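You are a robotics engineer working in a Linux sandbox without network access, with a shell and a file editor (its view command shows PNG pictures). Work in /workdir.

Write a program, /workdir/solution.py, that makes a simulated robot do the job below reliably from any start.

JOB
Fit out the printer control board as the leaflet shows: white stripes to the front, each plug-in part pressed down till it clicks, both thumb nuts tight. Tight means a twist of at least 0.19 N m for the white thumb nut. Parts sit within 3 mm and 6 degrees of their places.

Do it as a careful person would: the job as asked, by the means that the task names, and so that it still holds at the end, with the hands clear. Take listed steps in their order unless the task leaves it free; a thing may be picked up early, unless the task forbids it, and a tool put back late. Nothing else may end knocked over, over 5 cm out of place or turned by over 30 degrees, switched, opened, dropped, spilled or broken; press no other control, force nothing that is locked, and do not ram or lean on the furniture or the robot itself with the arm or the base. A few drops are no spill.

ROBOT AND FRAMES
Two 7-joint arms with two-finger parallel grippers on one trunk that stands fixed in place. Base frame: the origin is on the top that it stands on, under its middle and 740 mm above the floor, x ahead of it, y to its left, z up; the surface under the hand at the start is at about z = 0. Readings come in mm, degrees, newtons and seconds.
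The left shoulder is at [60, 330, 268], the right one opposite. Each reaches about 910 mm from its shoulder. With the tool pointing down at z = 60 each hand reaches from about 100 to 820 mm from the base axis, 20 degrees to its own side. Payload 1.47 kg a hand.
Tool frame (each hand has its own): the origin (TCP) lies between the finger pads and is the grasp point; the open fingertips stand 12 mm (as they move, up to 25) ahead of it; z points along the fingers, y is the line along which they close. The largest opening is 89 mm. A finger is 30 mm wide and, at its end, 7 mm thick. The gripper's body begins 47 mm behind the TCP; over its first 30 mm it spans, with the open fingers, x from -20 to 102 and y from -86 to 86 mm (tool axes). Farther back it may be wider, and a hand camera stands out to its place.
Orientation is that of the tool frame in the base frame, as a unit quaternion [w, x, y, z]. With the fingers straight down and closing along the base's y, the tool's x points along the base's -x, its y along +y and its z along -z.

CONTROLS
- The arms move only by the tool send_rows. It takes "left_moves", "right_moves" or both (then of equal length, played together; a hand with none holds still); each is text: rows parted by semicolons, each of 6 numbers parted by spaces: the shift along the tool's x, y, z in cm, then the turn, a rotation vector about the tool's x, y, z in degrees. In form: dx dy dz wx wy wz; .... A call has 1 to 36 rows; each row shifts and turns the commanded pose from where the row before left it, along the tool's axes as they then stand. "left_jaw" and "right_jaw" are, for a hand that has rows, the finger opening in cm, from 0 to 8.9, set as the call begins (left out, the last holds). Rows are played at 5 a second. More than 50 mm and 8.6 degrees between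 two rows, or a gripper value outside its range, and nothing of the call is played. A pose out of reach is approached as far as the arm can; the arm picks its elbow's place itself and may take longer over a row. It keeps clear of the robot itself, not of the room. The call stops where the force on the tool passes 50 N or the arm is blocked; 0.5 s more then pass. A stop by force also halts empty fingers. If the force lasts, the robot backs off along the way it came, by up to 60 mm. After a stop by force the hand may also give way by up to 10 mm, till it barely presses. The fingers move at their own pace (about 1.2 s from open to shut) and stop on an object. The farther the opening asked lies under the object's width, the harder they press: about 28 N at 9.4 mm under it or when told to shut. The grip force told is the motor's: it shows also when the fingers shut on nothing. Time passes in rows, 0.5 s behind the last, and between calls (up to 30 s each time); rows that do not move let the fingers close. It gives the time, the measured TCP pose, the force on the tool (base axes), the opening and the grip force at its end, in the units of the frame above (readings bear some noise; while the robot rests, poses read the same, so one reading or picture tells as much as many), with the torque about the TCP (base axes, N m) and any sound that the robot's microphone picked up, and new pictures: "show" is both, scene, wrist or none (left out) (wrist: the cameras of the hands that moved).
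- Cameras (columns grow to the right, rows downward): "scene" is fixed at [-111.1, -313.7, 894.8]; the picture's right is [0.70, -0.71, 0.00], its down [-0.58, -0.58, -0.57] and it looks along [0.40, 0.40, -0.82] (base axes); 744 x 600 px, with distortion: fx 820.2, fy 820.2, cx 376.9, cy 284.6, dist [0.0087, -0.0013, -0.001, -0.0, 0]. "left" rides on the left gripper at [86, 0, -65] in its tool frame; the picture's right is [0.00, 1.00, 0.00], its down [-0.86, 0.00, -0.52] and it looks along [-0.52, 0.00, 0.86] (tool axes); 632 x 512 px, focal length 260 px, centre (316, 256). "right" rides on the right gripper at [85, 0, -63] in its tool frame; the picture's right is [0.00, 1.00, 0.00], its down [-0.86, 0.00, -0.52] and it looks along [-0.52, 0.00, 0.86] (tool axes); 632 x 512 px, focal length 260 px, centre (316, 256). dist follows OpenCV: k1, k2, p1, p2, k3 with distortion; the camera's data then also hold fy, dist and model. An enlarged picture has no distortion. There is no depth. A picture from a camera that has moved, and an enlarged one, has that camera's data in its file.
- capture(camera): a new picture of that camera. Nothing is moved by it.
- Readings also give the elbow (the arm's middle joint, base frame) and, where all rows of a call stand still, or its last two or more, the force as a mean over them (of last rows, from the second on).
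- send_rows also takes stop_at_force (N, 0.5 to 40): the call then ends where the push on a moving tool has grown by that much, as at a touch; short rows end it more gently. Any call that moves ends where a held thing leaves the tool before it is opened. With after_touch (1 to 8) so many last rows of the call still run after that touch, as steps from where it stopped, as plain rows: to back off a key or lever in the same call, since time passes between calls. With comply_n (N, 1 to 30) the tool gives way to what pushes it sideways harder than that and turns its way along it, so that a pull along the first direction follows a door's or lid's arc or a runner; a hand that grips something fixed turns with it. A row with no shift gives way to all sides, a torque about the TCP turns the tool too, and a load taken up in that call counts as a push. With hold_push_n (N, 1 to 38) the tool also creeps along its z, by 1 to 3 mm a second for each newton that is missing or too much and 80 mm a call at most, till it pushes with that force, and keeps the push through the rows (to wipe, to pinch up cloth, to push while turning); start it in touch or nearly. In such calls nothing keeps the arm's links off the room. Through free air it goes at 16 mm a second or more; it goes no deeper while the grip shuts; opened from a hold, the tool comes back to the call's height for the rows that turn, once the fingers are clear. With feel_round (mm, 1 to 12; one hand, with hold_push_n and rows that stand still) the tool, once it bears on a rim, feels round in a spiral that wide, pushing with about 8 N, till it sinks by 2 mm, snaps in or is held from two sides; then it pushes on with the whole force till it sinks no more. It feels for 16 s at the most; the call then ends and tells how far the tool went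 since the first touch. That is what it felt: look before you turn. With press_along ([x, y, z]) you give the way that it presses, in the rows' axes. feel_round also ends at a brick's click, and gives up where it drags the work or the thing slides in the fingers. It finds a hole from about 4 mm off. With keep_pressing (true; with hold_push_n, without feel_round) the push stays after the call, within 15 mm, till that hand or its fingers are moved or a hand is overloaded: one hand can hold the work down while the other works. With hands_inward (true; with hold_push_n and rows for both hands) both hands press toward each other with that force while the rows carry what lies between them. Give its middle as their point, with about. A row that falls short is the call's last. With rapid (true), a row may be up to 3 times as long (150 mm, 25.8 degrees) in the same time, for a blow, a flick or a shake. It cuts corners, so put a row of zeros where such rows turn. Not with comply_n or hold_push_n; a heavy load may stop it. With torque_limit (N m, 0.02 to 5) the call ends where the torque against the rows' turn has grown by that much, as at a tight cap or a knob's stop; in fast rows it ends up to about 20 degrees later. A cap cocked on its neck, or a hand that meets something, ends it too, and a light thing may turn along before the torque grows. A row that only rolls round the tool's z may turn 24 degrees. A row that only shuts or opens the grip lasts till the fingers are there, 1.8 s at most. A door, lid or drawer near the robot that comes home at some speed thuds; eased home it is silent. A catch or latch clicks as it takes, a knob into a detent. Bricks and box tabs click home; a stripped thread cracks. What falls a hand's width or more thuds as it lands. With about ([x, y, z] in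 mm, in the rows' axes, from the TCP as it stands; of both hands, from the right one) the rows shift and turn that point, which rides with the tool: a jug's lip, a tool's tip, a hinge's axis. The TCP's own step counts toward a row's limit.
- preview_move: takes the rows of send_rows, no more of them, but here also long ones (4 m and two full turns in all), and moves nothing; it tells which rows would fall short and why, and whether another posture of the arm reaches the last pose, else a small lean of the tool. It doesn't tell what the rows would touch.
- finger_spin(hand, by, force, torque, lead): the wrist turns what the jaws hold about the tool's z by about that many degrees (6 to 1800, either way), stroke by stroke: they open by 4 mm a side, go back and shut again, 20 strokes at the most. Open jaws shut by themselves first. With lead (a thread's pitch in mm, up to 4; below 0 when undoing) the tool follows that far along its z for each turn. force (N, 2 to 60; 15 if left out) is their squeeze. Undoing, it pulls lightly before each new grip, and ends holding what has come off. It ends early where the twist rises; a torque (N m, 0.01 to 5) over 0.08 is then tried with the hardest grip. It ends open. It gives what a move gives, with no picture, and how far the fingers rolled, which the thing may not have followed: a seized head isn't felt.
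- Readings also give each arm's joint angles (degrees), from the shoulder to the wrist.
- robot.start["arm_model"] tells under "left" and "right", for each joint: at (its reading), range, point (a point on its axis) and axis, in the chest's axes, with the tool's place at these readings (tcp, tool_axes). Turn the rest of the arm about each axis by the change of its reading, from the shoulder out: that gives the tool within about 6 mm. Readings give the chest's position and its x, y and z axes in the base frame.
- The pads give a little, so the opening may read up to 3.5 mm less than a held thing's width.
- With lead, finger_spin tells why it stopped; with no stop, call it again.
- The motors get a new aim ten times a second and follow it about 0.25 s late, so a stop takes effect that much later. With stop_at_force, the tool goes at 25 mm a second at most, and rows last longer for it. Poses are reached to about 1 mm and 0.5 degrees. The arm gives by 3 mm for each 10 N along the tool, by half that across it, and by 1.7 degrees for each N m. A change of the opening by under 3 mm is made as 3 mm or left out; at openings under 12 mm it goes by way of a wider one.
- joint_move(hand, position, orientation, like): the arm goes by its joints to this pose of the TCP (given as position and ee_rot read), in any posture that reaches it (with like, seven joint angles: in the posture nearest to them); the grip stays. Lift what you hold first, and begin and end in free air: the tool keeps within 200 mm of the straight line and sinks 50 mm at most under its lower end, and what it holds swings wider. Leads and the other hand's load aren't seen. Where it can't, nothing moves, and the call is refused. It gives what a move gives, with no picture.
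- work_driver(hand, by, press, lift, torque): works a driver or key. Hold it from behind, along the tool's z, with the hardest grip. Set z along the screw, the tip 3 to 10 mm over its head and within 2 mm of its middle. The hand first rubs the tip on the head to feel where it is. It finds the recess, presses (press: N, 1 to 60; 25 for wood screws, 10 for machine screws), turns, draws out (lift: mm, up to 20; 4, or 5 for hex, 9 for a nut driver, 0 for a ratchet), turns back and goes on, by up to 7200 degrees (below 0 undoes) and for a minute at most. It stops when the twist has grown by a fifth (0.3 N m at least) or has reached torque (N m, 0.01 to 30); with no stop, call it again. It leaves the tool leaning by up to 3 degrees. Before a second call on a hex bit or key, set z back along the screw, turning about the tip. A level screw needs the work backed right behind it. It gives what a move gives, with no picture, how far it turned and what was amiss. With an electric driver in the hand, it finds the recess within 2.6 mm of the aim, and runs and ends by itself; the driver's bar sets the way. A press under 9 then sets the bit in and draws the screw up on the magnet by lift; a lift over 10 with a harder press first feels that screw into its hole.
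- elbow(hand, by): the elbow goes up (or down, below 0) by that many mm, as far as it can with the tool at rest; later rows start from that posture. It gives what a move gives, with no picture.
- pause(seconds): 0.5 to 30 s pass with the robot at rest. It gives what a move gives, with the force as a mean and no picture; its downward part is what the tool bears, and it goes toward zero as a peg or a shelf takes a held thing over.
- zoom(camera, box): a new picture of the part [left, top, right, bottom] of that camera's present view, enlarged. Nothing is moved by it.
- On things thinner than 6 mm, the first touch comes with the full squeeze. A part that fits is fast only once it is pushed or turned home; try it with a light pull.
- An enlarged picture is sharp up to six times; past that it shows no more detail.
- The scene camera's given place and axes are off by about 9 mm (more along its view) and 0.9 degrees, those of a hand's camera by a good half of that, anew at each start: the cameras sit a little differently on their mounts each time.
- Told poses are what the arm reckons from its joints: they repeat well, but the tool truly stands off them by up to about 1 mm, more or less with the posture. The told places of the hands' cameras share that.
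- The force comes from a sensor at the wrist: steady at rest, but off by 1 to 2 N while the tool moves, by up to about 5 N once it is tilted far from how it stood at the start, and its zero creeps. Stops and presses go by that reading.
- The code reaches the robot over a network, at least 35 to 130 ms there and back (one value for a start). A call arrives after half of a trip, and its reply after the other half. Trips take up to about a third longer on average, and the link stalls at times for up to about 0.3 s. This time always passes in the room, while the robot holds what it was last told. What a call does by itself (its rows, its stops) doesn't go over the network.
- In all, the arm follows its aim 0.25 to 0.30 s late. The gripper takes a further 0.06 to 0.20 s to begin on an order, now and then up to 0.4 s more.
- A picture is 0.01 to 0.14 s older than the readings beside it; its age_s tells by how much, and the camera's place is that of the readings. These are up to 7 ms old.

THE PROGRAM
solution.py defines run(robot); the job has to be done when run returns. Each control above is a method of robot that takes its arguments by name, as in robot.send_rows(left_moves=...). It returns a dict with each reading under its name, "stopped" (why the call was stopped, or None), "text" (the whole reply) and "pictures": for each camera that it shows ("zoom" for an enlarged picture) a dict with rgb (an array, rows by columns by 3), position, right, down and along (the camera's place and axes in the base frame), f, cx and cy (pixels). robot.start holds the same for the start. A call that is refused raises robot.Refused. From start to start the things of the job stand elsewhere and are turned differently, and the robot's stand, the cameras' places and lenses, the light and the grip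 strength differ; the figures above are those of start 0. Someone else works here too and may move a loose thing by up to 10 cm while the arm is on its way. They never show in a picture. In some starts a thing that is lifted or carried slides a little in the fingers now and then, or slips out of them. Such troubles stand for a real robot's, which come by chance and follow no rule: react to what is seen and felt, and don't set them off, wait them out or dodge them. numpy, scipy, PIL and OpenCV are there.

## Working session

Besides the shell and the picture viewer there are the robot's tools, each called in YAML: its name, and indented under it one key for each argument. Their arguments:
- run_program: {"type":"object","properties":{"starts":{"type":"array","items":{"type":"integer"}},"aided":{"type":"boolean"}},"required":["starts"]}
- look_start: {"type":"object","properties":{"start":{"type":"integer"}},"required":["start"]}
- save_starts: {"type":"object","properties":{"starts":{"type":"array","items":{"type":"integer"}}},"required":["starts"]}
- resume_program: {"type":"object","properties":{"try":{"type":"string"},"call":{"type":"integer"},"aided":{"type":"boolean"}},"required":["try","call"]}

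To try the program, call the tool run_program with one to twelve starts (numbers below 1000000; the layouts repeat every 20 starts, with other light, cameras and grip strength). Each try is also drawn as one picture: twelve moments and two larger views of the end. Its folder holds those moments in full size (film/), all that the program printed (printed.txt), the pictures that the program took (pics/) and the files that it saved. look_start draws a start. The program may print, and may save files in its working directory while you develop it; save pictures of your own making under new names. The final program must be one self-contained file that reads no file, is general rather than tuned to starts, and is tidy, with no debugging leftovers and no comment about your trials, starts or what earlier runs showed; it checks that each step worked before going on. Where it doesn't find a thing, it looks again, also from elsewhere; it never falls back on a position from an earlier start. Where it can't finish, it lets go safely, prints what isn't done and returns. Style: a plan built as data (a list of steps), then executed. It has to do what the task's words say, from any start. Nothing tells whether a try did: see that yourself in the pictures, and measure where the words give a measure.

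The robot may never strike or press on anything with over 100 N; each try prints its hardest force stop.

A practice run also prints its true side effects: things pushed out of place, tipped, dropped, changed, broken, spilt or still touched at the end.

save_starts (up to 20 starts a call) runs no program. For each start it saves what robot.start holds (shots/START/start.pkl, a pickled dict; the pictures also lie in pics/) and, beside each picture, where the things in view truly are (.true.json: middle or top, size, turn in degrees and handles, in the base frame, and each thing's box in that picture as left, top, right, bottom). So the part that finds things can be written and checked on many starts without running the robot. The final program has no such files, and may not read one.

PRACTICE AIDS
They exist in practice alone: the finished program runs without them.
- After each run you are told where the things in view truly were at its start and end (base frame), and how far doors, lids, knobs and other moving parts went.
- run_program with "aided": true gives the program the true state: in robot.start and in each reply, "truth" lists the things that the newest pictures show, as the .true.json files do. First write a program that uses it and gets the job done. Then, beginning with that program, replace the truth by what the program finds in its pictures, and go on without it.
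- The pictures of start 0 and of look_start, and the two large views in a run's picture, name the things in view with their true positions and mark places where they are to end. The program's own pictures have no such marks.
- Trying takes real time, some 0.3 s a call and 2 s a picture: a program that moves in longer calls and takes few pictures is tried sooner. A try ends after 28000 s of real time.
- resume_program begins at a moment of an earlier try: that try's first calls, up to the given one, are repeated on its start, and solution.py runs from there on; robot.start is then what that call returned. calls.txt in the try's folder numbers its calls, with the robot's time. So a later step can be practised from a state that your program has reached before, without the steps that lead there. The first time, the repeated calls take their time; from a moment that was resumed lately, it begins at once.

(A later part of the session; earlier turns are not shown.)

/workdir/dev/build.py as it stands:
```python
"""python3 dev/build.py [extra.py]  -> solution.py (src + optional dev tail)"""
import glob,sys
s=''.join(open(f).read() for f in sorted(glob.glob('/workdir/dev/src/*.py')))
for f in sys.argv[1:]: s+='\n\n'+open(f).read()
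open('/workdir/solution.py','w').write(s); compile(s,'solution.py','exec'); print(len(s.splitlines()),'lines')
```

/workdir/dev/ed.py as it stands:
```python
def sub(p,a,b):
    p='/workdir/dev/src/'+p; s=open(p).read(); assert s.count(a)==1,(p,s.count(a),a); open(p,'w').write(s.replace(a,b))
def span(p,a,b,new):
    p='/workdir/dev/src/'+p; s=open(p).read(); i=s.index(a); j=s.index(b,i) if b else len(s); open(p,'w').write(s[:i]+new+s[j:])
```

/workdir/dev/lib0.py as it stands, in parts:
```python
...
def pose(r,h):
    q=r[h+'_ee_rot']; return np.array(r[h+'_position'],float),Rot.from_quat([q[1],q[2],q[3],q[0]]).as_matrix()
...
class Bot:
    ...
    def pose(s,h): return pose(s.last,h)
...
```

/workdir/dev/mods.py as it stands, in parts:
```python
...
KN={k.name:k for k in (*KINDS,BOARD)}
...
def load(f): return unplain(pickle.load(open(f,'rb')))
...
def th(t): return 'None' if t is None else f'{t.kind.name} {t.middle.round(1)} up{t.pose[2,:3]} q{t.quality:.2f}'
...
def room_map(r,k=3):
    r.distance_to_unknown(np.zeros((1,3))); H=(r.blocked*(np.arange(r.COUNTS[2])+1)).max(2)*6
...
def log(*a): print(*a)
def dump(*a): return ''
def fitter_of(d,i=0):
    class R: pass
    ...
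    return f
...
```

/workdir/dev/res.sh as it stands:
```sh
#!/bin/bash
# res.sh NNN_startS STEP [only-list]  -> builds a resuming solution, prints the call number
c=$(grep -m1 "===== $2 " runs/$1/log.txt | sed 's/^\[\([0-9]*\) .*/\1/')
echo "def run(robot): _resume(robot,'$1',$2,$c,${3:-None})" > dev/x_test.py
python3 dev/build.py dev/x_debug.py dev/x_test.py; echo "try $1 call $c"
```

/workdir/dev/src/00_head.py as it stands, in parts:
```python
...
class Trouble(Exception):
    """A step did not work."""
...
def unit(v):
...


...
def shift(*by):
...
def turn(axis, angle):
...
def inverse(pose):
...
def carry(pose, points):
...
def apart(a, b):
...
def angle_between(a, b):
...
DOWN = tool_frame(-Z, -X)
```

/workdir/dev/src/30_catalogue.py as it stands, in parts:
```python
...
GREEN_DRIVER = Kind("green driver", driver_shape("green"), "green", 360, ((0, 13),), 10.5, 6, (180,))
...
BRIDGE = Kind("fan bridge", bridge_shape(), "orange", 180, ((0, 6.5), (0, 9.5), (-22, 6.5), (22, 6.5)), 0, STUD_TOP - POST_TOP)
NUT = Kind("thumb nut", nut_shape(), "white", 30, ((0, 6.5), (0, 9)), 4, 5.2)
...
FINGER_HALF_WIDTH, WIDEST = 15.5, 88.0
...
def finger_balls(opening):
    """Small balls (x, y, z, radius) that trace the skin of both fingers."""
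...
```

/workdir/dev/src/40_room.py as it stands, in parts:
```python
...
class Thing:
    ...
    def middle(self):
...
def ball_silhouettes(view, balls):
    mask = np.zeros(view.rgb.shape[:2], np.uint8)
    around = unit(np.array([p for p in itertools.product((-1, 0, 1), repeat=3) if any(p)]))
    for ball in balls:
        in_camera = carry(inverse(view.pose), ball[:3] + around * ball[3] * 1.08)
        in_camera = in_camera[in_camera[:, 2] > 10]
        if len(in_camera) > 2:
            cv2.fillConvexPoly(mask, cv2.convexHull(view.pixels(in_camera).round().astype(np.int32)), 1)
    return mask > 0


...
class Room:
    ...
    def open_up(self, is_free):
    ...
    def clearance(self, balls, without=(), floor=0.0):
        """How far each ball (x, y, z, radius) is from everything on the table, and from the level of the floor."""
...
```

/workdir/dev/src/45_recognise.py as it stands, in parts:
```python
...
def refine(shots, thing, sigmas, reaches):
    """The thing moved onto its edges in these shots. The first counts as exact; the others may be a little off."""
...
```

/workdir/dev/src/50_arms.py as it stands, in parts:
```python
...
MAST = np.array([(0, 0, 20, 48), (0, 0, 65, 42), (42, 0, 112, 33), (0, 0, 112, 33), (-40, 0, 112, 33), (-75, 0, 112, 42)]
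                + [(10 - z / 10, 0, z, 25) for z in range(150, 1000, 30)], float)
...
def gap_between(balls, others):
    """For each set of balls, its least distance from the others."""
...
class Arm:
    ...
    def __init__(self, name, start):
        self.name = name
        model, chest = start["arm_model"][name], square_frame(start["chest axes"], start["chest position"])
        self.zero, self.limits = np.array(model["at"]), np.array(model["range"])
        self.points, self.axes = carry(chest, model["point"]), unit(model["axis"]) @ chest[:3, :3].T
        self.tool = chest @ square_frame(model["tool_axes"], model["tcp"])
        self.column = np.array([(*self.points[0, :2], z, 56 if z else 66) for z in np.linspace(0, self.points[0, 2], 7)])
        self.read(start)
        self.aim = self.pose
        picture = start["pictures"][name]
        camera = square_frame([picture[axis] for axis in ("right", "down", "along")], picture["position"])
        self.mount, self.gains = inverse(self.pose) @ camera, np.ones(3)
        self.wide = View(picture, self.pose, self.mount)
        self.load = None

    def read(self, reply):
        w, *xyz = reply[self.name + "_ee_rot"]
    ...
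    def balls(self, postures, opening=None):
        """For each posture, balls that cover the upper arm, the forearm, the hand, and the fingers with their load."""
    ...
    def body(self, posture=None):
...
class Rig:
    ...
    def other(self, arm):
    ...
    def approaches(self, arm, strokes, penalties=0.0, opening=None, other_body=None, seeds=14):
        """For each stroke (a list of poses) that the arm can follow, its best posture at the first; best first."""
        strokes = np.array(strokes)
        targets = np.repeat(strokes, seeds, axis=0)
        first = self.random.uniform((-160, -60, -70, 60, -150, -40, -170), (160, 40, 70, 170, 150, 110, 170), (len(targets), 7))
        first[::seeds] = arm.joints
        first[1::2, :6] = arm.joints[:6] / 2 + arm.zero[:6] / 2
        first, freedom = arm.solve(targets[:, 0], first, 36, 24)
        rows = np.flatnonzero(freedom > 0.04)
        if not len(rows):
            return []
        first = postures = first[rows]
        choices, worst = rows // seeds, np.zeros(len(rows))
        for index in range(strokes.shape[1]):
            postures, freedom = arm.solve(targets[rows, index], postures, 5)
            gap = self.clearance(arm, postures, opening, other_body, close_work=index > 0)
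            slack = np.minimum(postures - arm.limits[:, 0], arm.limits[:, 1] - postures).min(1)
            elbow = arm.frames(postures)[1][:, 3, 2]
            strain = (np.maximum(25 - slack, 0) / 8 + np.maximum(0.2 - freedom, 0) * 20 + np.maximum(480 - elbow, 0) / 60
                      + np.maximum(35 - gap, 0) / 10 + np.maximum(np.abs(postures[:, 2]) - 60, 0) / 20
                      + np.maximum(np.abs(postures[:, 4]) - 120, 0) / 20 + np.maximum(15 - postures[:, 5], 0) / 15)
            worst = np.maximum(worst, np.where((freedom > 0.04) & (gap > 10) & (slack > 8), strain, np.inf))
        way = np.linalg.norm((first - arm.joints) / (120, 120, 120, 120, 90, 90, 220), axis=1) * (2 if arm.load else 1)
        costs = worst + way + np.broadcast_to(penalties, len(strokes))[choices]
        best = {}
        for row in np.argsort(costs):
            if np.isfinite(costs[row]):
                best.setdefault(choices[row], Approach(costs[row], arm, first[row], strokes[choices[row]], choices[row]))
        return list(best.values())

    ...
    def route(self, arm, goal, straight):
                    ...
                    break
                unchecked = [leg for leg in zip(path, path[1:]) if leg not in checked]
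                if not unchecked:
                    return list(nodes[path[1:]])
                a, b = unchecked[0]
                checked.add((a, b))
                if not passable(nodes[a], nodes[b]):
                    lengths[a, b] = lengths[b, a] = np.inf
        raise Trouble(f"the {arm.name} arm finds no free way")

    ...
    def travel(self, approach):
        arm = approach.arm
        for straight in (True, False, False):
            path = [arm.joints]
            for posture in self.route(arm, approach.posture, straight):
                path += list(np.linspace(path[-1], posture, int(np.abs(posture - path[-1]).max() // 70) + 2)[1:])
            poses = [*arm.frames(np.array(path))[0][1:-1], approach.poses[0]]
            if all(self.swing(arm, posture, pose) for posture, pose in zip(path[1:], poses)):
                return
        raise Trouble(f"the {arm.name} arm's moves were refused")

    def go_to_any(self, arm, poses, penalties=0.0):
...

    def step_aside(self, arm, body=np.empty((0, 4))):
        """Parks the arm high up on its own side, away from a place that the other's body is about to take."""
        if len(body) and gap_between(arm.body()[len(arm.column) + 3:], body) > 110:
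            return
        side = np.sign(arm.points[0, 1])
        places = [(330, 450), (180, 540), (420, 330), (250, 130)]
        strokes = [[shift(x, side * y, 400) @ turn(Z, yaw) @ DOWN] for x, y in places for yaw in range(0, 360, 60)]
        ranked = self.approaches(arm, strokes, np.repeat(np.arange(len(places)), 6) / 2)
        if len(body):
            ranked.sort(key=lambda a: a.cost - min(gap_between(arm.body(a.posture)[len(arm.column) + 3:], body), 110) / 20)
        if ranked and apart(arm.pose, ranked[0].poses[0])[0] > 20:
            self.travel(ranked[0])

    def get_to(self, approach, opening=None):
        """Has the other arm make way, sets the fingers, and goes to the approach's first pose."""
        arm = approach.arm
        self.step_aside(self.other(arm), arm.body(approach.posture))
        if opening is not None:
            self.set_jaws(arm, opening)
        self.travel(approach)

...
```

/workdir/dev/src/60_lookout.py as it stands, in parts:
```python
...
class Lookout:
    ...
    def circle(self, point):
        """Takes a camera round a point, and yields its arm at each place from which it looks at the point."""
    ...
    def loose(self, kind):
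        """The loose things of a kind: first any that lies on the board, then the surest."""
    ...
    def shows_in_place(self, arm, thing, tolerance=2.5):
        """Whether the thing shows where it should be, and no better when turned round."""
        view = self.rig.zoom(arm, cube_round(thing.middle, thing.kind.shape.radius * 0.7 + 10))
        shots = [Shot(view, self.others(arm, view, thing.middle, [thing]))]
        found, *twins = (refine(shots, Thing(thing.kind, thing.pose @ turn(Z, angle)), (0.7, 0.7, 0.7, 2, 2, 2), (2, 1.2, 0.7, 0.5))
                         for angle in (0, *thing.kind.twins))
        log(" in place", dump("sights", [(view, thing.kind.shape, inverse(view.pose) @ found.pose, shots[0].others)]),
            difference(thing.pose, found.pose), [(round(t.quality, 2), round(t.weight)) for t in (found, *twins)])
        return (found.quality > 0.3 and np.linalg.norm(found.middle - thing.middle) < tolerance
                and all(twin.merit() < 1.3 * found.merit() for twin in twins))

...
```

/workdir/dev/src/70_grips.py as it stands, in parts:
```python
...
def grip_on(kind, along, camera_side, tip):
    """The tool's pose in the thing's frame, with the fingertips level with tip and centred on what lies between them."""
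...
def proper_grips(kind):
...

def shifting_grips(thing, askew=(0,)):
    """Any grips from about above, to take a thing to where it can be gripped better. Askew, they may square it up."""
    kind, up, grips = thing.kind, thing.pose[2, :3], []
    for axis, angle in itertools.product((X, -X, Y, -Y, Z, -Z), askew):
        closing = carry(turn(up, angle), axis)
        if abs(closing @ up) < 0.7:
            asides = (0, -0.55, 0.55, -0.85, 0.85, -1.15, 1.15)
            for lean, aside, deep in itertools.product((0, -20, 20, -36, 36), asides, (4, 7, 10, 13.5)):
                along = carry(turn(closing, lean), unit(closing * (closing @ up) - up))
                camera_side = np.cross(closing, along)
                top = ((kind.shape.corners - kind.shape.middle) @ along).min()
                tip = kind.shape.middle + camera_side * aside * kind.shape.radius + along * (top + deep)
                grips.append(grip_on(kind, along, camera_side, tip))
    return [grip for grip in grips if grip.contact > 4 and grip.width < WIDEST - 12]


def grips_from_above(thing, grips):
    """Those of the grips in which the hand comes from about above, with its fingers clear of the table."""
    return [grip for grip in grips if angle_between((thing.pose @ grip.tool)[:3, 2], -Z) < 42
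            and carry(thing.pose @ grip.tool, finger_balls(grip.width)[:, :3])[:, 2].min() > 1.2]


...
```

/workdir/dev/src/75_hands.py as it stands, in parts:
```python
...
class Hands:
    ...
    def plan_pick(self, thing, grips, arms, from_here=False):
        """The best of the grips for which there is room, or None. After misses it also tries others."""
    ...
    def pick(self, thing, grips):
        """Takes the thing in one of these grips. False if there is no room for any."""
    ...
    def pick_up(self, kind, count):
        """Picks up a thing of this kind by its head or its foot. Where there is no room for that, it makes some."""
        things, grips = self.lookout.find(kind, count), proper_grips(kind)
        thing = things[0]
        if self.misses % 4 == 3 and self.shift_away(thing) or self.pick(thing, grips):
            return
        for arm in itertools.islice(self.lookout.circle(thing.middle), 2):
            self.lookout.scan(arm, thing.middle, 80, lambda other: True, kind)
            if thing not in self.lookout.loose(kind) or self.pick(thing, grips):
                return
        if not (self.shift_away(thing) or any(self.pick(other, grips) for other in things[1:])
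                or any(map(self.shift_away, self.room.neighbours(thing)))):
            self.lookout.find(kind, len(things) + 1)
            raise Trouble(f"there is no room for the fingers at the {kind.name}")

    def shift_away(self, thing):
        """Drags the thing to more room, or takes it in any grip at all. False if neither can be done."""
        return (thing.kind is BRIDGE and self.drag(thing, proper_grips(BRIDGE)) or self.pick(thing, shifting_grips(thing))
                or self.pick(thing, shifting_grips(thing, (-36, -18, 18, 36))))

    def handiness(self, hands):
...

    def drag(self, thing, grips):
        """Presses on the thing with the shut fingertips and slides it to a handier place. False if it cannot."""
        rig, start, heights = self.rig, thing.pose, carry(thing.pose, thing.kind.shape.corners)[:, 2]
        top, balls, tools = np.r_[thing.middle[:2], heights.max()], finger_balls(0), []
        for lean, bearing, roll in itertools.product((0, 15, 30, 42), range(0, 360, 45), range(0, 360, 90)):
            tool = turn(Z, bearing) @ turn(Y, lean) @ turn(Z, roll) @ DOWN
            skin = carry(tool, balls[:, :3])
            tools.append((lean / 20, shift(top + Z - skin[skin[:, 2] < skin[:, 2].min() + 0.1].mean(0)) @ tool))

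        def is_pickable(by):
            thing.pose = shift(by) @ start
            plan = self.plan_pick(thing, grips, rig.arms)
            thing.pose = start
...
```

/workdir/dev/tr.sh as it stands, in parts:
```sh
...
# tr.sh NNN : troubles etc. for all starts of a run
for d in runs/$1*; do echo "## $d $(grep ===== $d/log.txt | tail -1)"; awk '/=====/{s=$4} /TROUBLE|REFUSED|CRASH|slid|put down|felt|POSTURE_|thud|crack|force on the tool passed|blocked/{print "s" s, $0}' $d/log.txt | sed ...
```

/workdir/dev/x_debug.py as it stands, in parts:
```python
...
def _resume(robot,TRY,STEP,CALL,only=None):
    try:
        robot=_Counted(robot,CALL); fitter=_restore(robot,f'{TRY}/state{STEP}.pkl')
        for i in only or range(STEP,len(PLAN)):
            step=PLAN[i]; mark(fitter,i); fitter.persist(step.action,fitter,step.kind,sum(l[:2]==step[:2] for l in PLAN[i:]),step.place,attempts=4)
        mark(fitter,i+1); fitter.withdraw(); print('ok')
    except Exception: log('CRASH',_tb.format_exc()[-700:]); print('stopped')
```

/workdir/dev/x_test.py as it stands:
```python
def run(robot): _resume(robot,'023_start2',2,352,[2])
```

View /workdir/runs/027_start4/film.png

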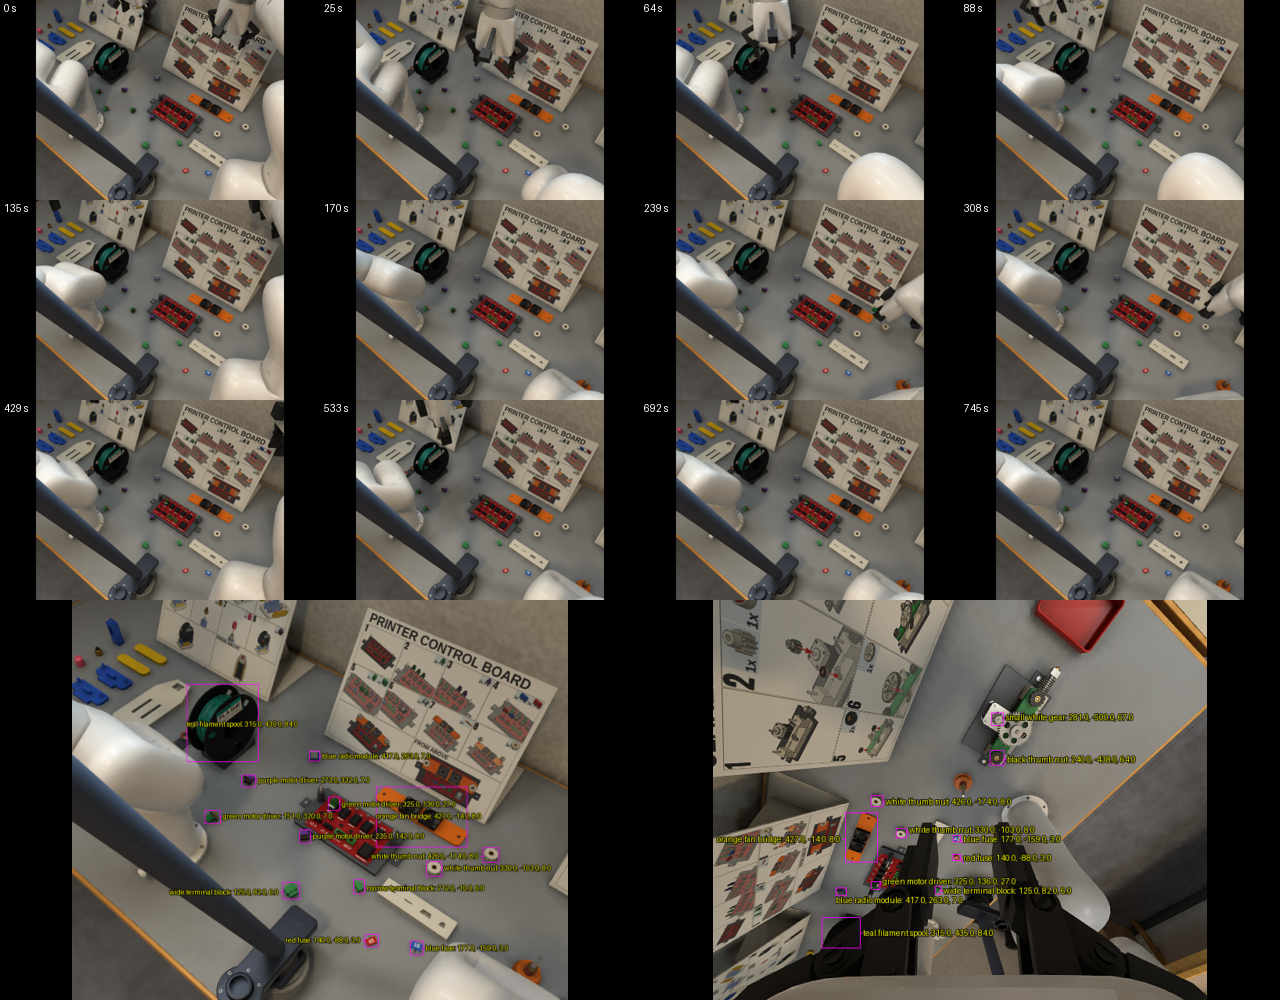

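```bash
cd /workdir && cat > dev/t11.py <<'E'
import sys,re; sys.path.insert(0,'/workdir/dev')
from mods import *
for d in sys.argv[1:]:
    f=fitter_of('runs/'+d,0); rig=f.rig; seen=set()
    print(d,rig.arms[0].limits.T)
    for l in open(f'runs/{d}/log.txt'):
        if 'REFUSED joint_move' not in l: continue
        v=[np.array(x.split(),float) for x in re.findall(r'\[([-\d ]+)\]',l.split('nothing moved')[1])]
        arm=rig.arms['right' in l]; o=rig.other(arm); o.joints=v[4]
        if tuple(v[1]) in seen: continue
        seen.add(tuple(v[1])); upper,fore,hand,ends=arm.balls(v[1][None],30); tool=np.concatenate([hand,ends],1); ob=o.body()
        print(arm.name,v[1],v[3],{k:round(float(x[0])) for k,x in dict(fm=gap_between(fore,MAST),tm=gap_between(tool,MAST),fo=gap_between(fore,ob),to=gap_between(tool,ob),toc=gap_between(tool,o.column),um=gap_between(upper[:,3:],np.r_[MAST,ob]),tc=gap_between(tool,arm.column),fc=gap_between(fore,arm.column),tu=gap_between(tool,upper),wu=gap_between(fore[:,:2],upper[:,:3]),hf=gap_between(hand[:,:-2],fore[:,3:])+15).items()})
E
python3 dev/t11.py 027_start4 027_start8; grep -h REFUSED runs/0{19,20,21,22,23}*/log.txt | wc -l; grep -n -A3 -B8 "does not show in its place" runs/027_start5/log.txt | sed 's/np.float64//g; s/  */ /g' | cut -c1-170
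```

```text
027_start4 [[-175. -116. -175.   -3. -175.  -95. -175.]
 [ 175.  118.  175.  181.  175.  178.  175.]]
right [ 72.  28.   8.  78.  -6.  77. 141.] [193. 256. 233.] {'fm': 97, 'tm': 247, 'fo': 101, 'to': -1, 'toc': 46, 'um': 127, 'tc': 457, 'fc': 276, 'tu': 310, 'wu': 387, 'hf': 144}
right [ 76.  28.   3.  78.  -4.  77. 140.] [193. 256. 233.] {'fm': 89, 'tm': 245, 'fo': 103, 'to': 2, 'toc': 43, 'um': 120, 'tc': 457, 'fc': 276, 'tu': 310, 'wu': 381, 'hf': 144}
right [ 75.  28.   4.  78.  -4.  77. 140.] [192. 257. 233.] {'fm': 92, 'tm': 245, 'fo': 94, 'to': -6, 'toc': 45, 'um': 122, 'tc': 457, 'fc': 276, 'tu': 310, 'wu': 382, 'hf': 144}
027_start8 [[-175. -116. -175.   -3. -175.  -95. -175.]
 [ 175.  118.  175.  181.  175.  178.  175.]]
left [  61.   38.   47.  101.  147.  -56. -110.] [  36. -103.   92.] {'fm': 25, 'tm': 17, 'fo': 35, 'to': 80, 'toc': 80, 'um': 122, 'tc': 316, 'fc': 262, 'tu': 160, 'wu': 279, 'hf': 63}
right [ 45. -64.  61. 170.  57.  70. 106.] [  36. -103.   92.] {'fm': 80, 'tm': 21, 'fo': 305, 'to': 243, 'toc': 322, 'um': 331, 'tc': 74, 'fc': 40, 'tu': 98, 'wu': 34, 'hf': 148}
right [  26. -105.   71.  166.   75.  109.   91.] [  36. -103.   92.] {'fm': 64, 'tm': 17, 'fo': 294, 'to': 241, 'toc': 318, 'um': 300, 'tc': 78, 'fc': 54, 'tu': 101, 'wu': 48, 'hf': 118}
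right [ 48. -60.  58. 171.  54.  65. 108.] [  39. -107.   88.] {'fm': 83, 'tm': 22, 'fo': 308, 'to': 245, 'toc': 321, 'um': 332, 'tc': 75, 'fc': 36, 'tu': 100, 'wu': 30, 'hf': 149}
right [ 53. -55.  53. 171.  48.  60. 113.] [  36. -103.   92.] {'fm': 85, 'tm': 18, 'fo': 308, 'to': 243, 'toc': 318, 'um': 333, 'tc': 78, 'fc': 39, 'tu': 100, 'wu': 33, 'hf': 151}
left [ 44.   8.  11. 136. 119.  21.  30.] [ 336. -108.  122.] {'fm': 189, 'tm': 204, 'fo': 302, 'to': 266, 'toc': 266, 'um': 219, 'tc': 232, 'fc': 202, 'tu': 207, 'wu': 201, 'hf': 147}
0
338-[743 1309s] reply finger_spin None | fingers rolled: 900.0 / strokes: 6
339-[743 1309s] spin [ 1.11 -0.69 -0.95] [ 43.5 19.3 8.8 118.1 -5.4 43.1 85.9]
340-[745 1348s] reply finger_spin the twist at the wrist rose to the torque asked for | fingers rolled: 362.0 / strokes: 4 / stopped: the twist at the wrist rose to the t
341-[745 1348s] spin [ 0.21 -0.39 -0.75] [ 37.8 19.4 14.5 118.6 -6.7 42.6 51.7]
342-[749 1352s] twist 0.07 26.5 [0.8 0.1 0.1]
343-[750 1353s] twist 0.17 26.5 [1.4 0.7 0.2]
344-[751 1354s] twist 0.25 26.5 [0. 0.3 0.6]
345-[754 1357s] in place 159 [-0.01 -0.26 0.38 0.48 -0.42 4.02] [(0.22, 12)]
346:[754 1357s] TROUBLE the thumb nut does not show in its place
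347-[759 1377s] reply finger_spin the twist at the wrist rose to the torque asked for | fingers rolled: 1.0 / strokes: 2 / stopped: the twist at the wrist rose to the tor
348-[759 1377s] spin [ 0.01 0.01 -0.55] [ 47.2 19. 4.8 118.3 -2.5 42.9 24.2]
349-[763 1382s] twist 0.19 26.5 [ 0.4 -0.1 0.1]
```

```bash
cd /workdir && python3 - <<'E'
import sys; sys.path.insert(0,'dev')
from ed import *
sub('40_room.py','''carry(inverse(view.pose), ball[:3] + around * ball[3] * 1.08)''','''carry(inverse(view.pose), np.maximum(ball[:3] + around * ball[3] * 1.08, (-np.inf, -np.inf, 0)))''')
sub('70_grips.py','''[:3, 2], -Z) < 42
''','''[:3, 2], -Z) < 62
''')
E
cat > dev/t10.py <<'E'
import sys; sys.path.insert(0,'/workdir/dev')
from mods import *
f=fitter_of('runs/'+sys.argv[1],int(sys.argv[2])); kind=KN[sys.argv[3]]
for t in f.lookout.loose(kind):
    print(th(t))
    for g in (proper_grips(kind),shifting_grips(t),shifting_grips(t,(-36,-18,18,36))):
        for arm in f.rig.arms:
            t1=time.time(); p=f.hands.plan_pick(t,g,[arm]); print('  ',len(g),arm.name,round(time.time()-t1,1),p and (round(p.approach.cost,1),np.round(p.grip[1:]),p.gap,(t.pose@p.grip.tool)[:3,2],p.approach.posture.round(),f.rig.clearance(arm,p.approach.posture[None],p.grip.width+12,f.rig.other(arm).column).round()))
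cv2.imwrite('view/a.png',room_map(f.room,5)[...,::-1])
E
python3 dev/t10.py 027_start4 1 "green driver" | sed 's/np.float64//g; s/array//g; s/  */ /g'
```

```text
green driver [151.6 320.7 7.3] up[ 0.98 0. -0.2 ] q0.74
 92 left 0.1 None
 92 right 0.1 None
 250 left 0.6 ((10.4), ([20., 19.]), 6, ([-0.57, 0.14, -0.81]), ([-37., -30., 53., 163., 18., 75., -21.]), ([16.]))
 250 right 0.6 ((8.8), ([20., 15.]), 6, ([-0.33, 0.08, -0.94]), ([72., 46., 1., 75., 22., 62., 76.]), ([15.]))
 436 left 1.5 ((14.3), ([22., 6.]), 6, ([-0.5 , 0.31, -0.81]), ([ 10., -17., 14., 163., -2., 70., -9.]), ([27.]))
 436 right 1.3 ((12.7), ([22., 6.]), 6, ([-0.29, 0.18, -0.94]), ([72., 39., 2., 88., 24., 50., 90.]), ([35.]))
green driver [197.6 412.5 7.3] up[ 0.98 0. -0.2 ] q0.67
 92 left 0.1 None
 92 right 0.0 None
 250 left 1.2 None
 250 right 1.1 None
 436 left 2.4 None
 436 right 2.2 None
```

View /workdir/view/a.png

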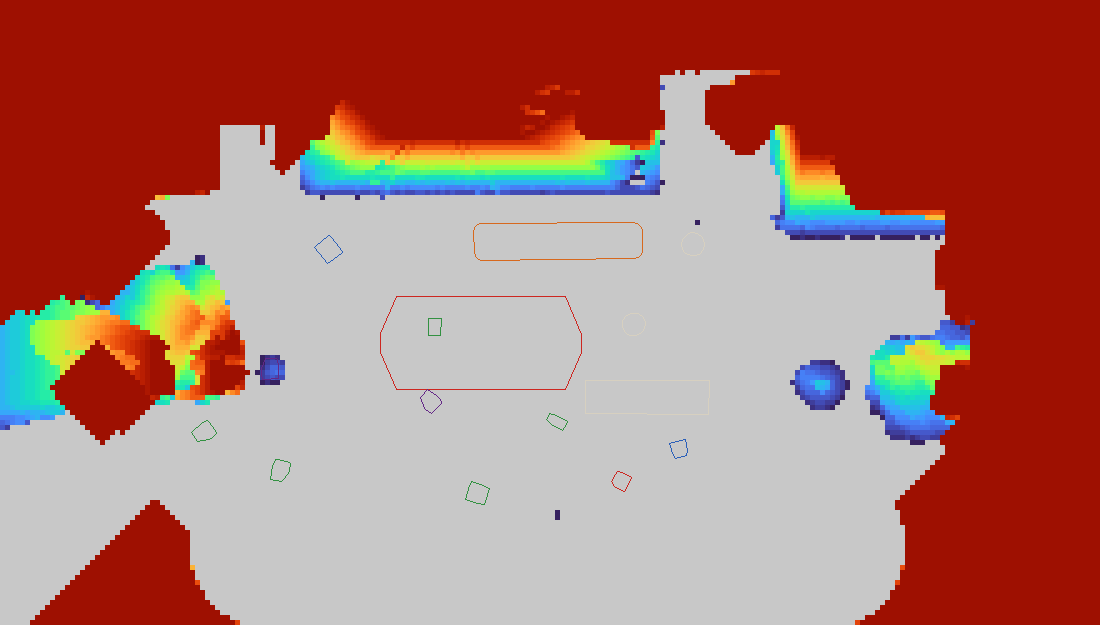

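```bash
cd /workdir && python3 - <<'E'
import sys; sys.path.insert(0,'dev')
from ed import *
sub('70_grips.py','(0, -20, 20, -36, 36)','(0, -18, 18, -36, 36, -54, 54)')
E
cat > dev/t12.py <<'E'
import sys; sys.path.insert(0,'/workdir/dev')
from mods import *
f=fitter_of('runs/027_start4',1); t=f.lookout.loose(GREEN_DRIVER)[1]; r=f.room
def test():
    for g in (proper_grips(t.kind),shifting_grips(t),shifting_grips(t,(-36,-18,18,36))):
        for arm in f.rig.arms:
            t1=time.time(); p=f.hands.plan_pick(t,g,[arm]); print('  ',len(g),arm.name,round(time.time()-t1,1),p and (round(p.approach.cost,1),np.round(p.grip[1:]),p.gap,(t.pose@p.grip.tool)[:3,2],p.approach.posture.round(),f.rig.clearance(arm,p.approach.posture[None],p.grip.width+12,f.rig.other(arm).column).round()))
test()
def free(p):
    spool=(np.hypot(p[:,0]-315,np.maximum(p[:,2]-84,0))<90)&(np.abs(p[:,1]-435)<50)
    return (p[:,0]<440)&(p[:,1]>250)&~spool&((p[:,2]>70)|(p[:,1]<490))
r.open_up(free); test()
E
python3 dev/t12.py | sed 's/np.float64//g; s/array//g; s/  */ /g'; ls runs/027_start4/pics | grep left | sed -n 1,400p | wc -l
```

```text
 92 left 0.1 None
 92 right 0.0 None
 330 left 1.5 None
 330 right 1.3 None
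 540 left 2.6 None
 540 right 2.0 ((18.6), ([22., 4.]), 6, ([-0.24, 0.77, -0.59]), ([ 75., 41., -2., 97., 105., 29., -127.]), ([15.]))
 92 left 0.1 None
 92 right 0.0 None
 330 left 0.7 ((18.0), ([13., 9.]), 6, ([ 0.18, -0.25, -0.95]), ([ -38., -5., -35., 155., -163., -42., -142.]), ([23.]))
 330 right 1.1 None
 540 left 1.1 ((19.6), ([24., 6.]), 6, ([ 0.25, -0.19, -0.95]), ([ -84., -13., 5., 163., -153., -41., -138.]), ([21.]))
 540 right 1.8 ((16.0), ([19., 4.]), 6, ([ 0.01, 0.31, -0.95]), ([ 80., 44., -3., 82., 9., 36., -17.]), ([16.]))
94
```

```bash
cd /workdir && python3 - <<'E'
import glob,json,cv2,numpy as np
ims=[]
for f in sorted(glob.glob('runs/027_start4/pics/*left*.json')):
    j=json.load(open(f))
    p=np.array(j['position'])
    if p[1]>200 and abs(j['f']-260)<30 and len(ims)<40:
        if all(np.linalg.norm(p-q)>40 for q,_ in ims): ims.append((p,cv2.imread(f[:-5]+'.png'))); print(f[-20:],p.round(),np.round(j['along'],2))
ims=[i for _,i in ims[:6]]
while len(ims)<6: ims.append(ims[0]*0)
cv2.imwrite('view/a.png',cv2.resize(np.vstack([np.hstack(ims[:3]),np.hstack(ims[3:])]),None,fx=.8,fy=.8))
E
```

```text
4/pics/000_left.json [268. 299. 433.] [ 0.52 -0.   -0.86]
4/pics/018_left.json [343. 230. 449.] [-0.09 -0.33 -0.94]
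4/pics/074_left.json [243. 340. 465.] [ 0.01  0.17 -0.99]
4/pics/084_left.json [494. 353. 465.] [-0.12  0.12 -0.98]
4/pics/132_left.json [322. 225. 373.] [-0.4   0.24 -0.88]
4/pics/152_left.json [ 63. 319. 413.] [ 0.21 -0.   -0.98]
```

View /workdir/view/a.png

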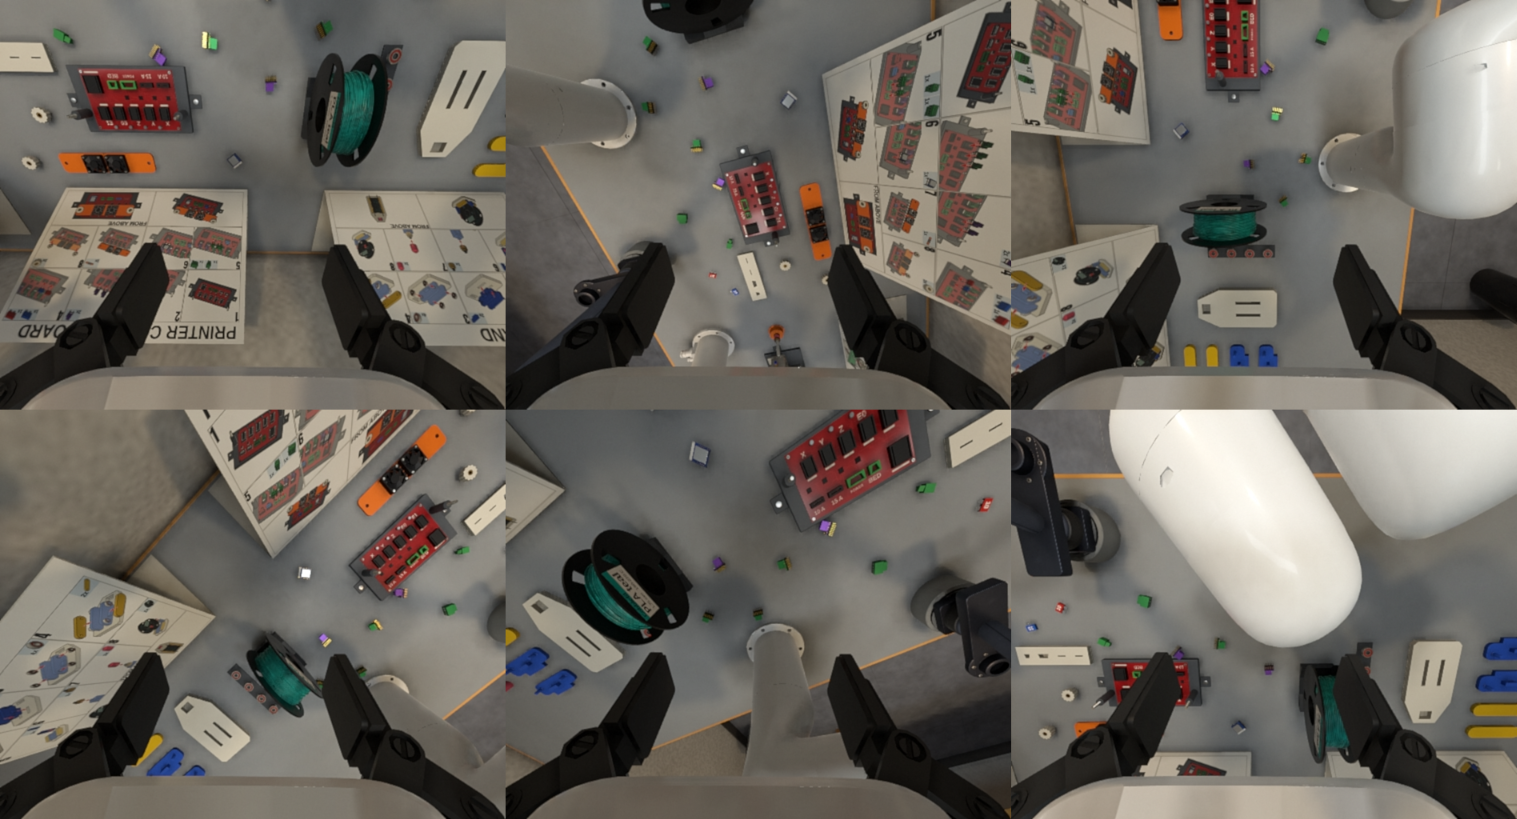

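```bash
cd /workdir && python3 - <<'E'
import sys; sys.path.insert(0,'dev')
from ed import *
span('70_grips.py','def shifting_grips','def grips_from_above','''def shifting_grips(thing, random):
    """A medley of grips, to take a thing to where it can be gripped better. The more askew, the less one counts on it."""
    kind, up, grips = thing.kind, thing.pose[2, :3], []
    axes = [axis for axis in (X, -X, Y, -Y, Z, -Z) if abs(axis @ up) < 0.7]
    for askew in np.repeat((0, 1), 700):
        axis = axes[random.integers(len(axes))]
        yaw, tilt, lean, aside, deep = random.uniform((-45, -20, -58, -1.15, 1.5), (45, 20, 58, 1.15, 7))
        closing = carry(turn(up, askew * yaw) @ turn(np.cross(up, axis), askew * tilt), axis)
        along = carry(turn(closing, lean), unit(closing * (closing @ up) - up))
        camera_side = np.cross(closing, along)
        tip = kind.shape.middle + unit(np.cross(closing, up)) * aside * kind.shape.radius
        lowest = tip @ up - FINGER_HALF_WIDTH * abs(camera_side @ up) - 18 * abs(closing @ up)
        grip = grip_on(kind, along, camera_side, tip + up * ((kind.shape.corners @ up).min() + deep - lowest))
        if grip.contact > 4 and grip.width < WIDEST - 12:
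            grips.append(grip._replace(contact=min(grip.contact, 100) / (1 + angle_between(axis, closing) / 5)))
    return grips


''')
sub('75_hands.py','''        return (thing.kind is BRIDGE and self.drag(thing, proper_grips(BRIDGE)) or self.pick(thing, shifting_grips(thing))
                or self.pick(thing, shifting_grips(thing, (-36, -18, 18, 36))))
''','''        return thing.kind is BRIDGE and self.drag(thing) or self.pick(thing, shifting_grips(thing, self.rig.random))
''')
sub('75_hands.py','''    def drag(self, thing, grips):''','''    def drag(self, thing):''')
sub('75_hands.py','''        top, balls, tools = np.r_[thing.middle[:2], heights.max()], finger_balls(0), []
''','''        top, balls, grips, tools = np.r_[thing.middle[:2], heights.max()], finger_balls(0), proper_grips(thing.kind), []
''')
sub('75_hands.py','itertools.islice(self.lookout.circle(thing.middle), 2):','itertools.islice(self.lookout.circle(thing.middle), 5 if self.misses % 2 else 2):')
sub('50_arms.py','''        self.load = None

    def read''','''        self.load, self.shunned = None, np.full((1, 7), np.inf)

    def read''')
sub('50_arms.py','''        costs = worst + way +''','''        shunned = (np.abs(first[:, None] - arm.shunned)[..., :6].max(2) < 20).sum(1)
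        costs = worst + way + 5 * shunned +''')
sub('50_arms.py','''        arm = approach.arm
        for straight in (True, False, False):
            path = [arm.joints]
''','''        """Takes the arm to the approach's first pose. A posture that it fails to reach is shunned from then on."""
        arm, shunned = approach.arm, approach.arm.shunned
        arm.shunned = np.r_[shunned, [approach.posture]]
        for straight in (True, False, False):
            path = [arm.joints]
''')
sub('50_arms.py','''zip(path[1:], poses)):
                return
''','''zip(path[1:], poses)):
                arm.shunned = shunned
                return
''')
sub('50_arms.py','''        raise Trouble(f"the {arm.name} arm finds no free way")''','''        log("  route", dump("route", arm.name, ends, self.other(arm).joints, arm.opening, arm.load), self.clearance(arm, ends))
        raise Trouble(f"the {arm.name} arm finds no free way")''')
span('50_arms.py','    def step_aside','    def get_to','''    def step_aside(self, arm, body=None):
        """Parks the arm high up on its own side, away from a place that the other's body is about to take."""
        def crowding(posture):
            gaps = gap_between(arm.body(posture)[len(arm.column) + 1:, None], body)
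            return max(110 - gaps[2:].min(), 0) / 20 + max(45 - gaps.min(), 0) / 4

        if body is not None and not crowding(arm.joints):
            return
        side = np.sign(arm.points[0, 1])
        places = [(330, 450), (180, 540), (420, 330), (250, 130), (30, 600)]
        strokes = [[shift(x, side * y, 400) @ turn(Z, yaw) @ DOWN] for x, y in places for yaw in range(0, 360, 60)]
        ranked = self.approaches(arm, strokes, np.repeat(np.arange(len(places)), 6) / 2)
        if body is not None:
            ranked.sort(key=lambda approach: approach.cost + crowding(approach.posture))
        if ranked and apart(arm.pose, ranked[0].poses[0])[0] > 20:
            self.travel(ranked[0])

''')
sub('60_lookout.py','''        found, *twins = (refine(shots, Thing(thing.kind, thing.pose @ turn(Z, angle)), (0.7, 0.7, 0.7, 2, 2, 2), (2, 1.2, 0.7, 0.5))
                         for angle in (0, *thing.kind.twins))
''','''
        def turned(angle):
            return refine(shots, Thing(thing.kind, thing.pose @ turn(Z, angle)), (0.7, 0.7, 0.7, 2, 2, 2), (2, 1.2, 0.7, 0.5))

        found = max(map(turned, range(0, NUT.period, 5) if thing.kind is NUT else (0,)), key=lambda tried: tried.quality)
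        twins = [turned(angle) for angle in thing.kind.twins]
''')
E
sed -i 's/for g in (proper_grips(\(.*\)),shifting_grips(t),shifting_grips(t,(-36,-18,18,36))):/for g in (proper_grips(\1),shifting_grips(t,f.rig.random)):/' dev/t10.py dev/t12.py
python3 dev/t12.py | sed 's/np.float64//g; s/array//g; s/  */ /g'; python3 dev/t10.py 023_start2 2 "green driver" | sed 's/np.float64//g; s/array//g; s/  */ /g'
cat > dev/t13.py <<'E'
import sys; sys.path.insert(0,'/workdir/dev')
from mods import *
f=fitter_of('runs/027_start4',1); rig=f.rig; L,R=rig.arms
body=R.body(np.array([76,28,3,78,-4,77,140.]))
print(gap_between(L.body(np.array([-9,-51,-25,123,-20,105,-31.]))[7:,None],body).round())
for x,y in [(330, 450), (180, 540), (420, 330), (250, 130), (30, 600),(-100,560),(300,620)]:
    for a in rig.approaches(L,[[shift(x,y,400)@turn(Z,yaw)@DOWN] for yaw in (0,120,240)],other_body=R.column)[:1]: print(x,y,round(a.cost,1),a.posture.round(),gap_between(L.body(a.posture)[7:,None],body).round()[:12])
E
python3 dev/t13.py
```

```text
 92 left 0.1 None
 92 right 0.0 None
 491 left 1.7 ((17.8), ([20., 20.]), 6, ([ 0.48, -0.69, -0.54]), ([ -76., 40., -21., 138., -142., -68., -10.]), ([11.]))
 491 right 2.7 None
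 92 left 0.1 None
 92 right 0.0 None
 466 left 1.5 ((11.1), ([20., 17.]), 6, ([ 0.39, -0.55, -0.74]), ([-73., -18., -11., 167., 26., 66., 23.]), ([22.]))
 466 right 2.6 ((70.8), ([25., 1.]), 6, ([ 0.06, 0.85, -0.53]), ([ 72., 48., 2., 112., -16., -38., -11.]), ([14.]))
green driver [460.8 -32.4 7.3] up[-0.98 -0. -0.2 ] q0.48
 92 left 0.1 None
 92 right 0.0 None
 497 left 2.5 None
 497 right 2.5 None
[ 37. -17.  54. 133. 210. 135. 171. 155. 156. 175. 208. 154. 133. 142. 163. 160. 261. 278. 256. 219. 204. 191. 173. 184. 196. 206. 205. 193. 209. 254. 161.]
330 450 0.8 [-40. -34.  10. 118.   6.  95. 149.] [ 37. -31.  -6.  57.  87.  97. 109.  68.  47.  55.  88. 213.]
180 540 0.9 [-45. -44.  -8. 124.  -6.  99. 128.] [ 37. -30.  -0.  76. 113. 124. 151. 116. 100. 105. 127. 260.]
420 330 0.8 [ -3. -21.   3. 110.   1.  92.  59.] [ 37. -10.  27.  53.  83. 106. 114.  71.  47.  51.  81. 205.]
250 130 0.7 [ 23. -38.  14. 120.   9.  97.  95.] [ 37.  28.  81. 109. 165.  22.  32.  38.  60.  95. 145.  50.]
30 600 1.1 [-61. -42. -20. 121. -14.  99. 102.] [ 37. -28. -20.  57.  81. 201. 227. 183. 150. 132. 127. 348.]
-100 560 1.3 [-113.  -36.   -7.  120.   -4.   96.   61.] [ 37.   3. -46. -16. -39. 241. 251. 190. 133.  84.  52. 380.]
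300 620 0.9 [-45. -18.  -4. 107.  -1.  91. 131.] [ 37. -30. -21.  31.  58. 206. 222. 170. 127.  98.  90. 355.]
```

```bash
cd /workdir && sed -i 's/step.place,attempts=4)/step.place,attempts=8)/' dev/x_debug.py && dev/res.sh 027_start4 1 "[1,2,3,4]"
```

```text
2206 lines
try 027_start4 call 203
```

resume_program:
  try: "027_start4"
  call: 203

```text
start 4: the program ran to its end; ended at 890 s after 414 calls; force stops 0; side effects: none; picture: runs/028_start4/film.png
truly, at the start (base frame, mm): orange fan bridge middle [427.0, -14.0, 8.0], turned -89.0 degrees; green motor driver middle [215.0, 229.0, 7.0], turned 81.0 degrees; green motor driver middle [151.0, 320.0, 7.0], turned 166.0 degrees; green motor driver middle [197.0, 412.0, 7.0], turned 125.0 degrees; purple motor driver middle [235.0, 142.0, 8.0], turned 48.0 degrees; purple motor driver middle [273.0, 332.0, 7.0], turned 3.0 degrees; blue radio module middle [417.0, 263.0, 7.0], turned 129.0 degrees; red fuse middle [140.0, -88.0, 3.0], turned -29.0 degrees; blue fuse middle [177.0, -159.0, 3.0], turned 103.0 degrees; wide terminal block middle [125.0, 82.0, 6.0], turned 162.0 degrees; narrow terminal block middle [212.0, -10.0, 6.0], turned 60.0 degrees; white thumb nut middle [330.0, -103.0, 8.0], turned 10.0 degrees; white thumb nut middle [426.0, -174.0, 8.0], turned -86.0 degrees; leaflet middle [584.0, 80.0, 133.0], turned -90.0 degrees; teal filament spool middle [315.0, 435.0, 84.0], turned 0.0 degrees; grey spool chock middle [315.0, 435.0, 11.0], turned -90.0 degrees
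truly, at the end (base frame, mm): orange fan bridge middle [427.0, -14.0, 8.0], turned -89.0 degrees; green motor driver middle [325.0, 136.0, 27.0], turned -91.0 degrees; green motor driver middle [325.0, 108.0, 27.0], turned -90.0 degrees; green motor driver middle [325.0, 80.0, 27.0], turned -90.0 degrees; purple motor driver middle [325.0, 52.0, 27.0], turned -90.0 degrees; purple motor driver middle [325.0, 24.0, 27.0], turned -90.0 degrees; blue radio module middle [417.0, 263.0, 7.0], turned 129.0 degrees; red fuse middle [140.0, -88.0, 3.0], turned -29.0 degrees; blue fuse middle [177.0, -159.0, 3.0], turned 103.0 degrees; wide terminal block middle [125.0, 82.0, 6.0], turned 162.0 degrees; narrow terminal block middle [212.0, -10.0, 6.0], turned 60.0 degrees; white thumb nut middle [330.0, -103.0, 8.0], turned 10.0 degrees; white thumb nut middle [426.0, -174.0, 8.0], turned -86.0 degrees; teal filament spool middle [315.0, 435.0, 84.0], turned 0.0 degrees; small white gear middle [281.0, -500.0, 67.0], turned 0.0 degrees; black thumb nut middle [240.0, -438.0, 64.0], turned -90.0 degrees
ok
```

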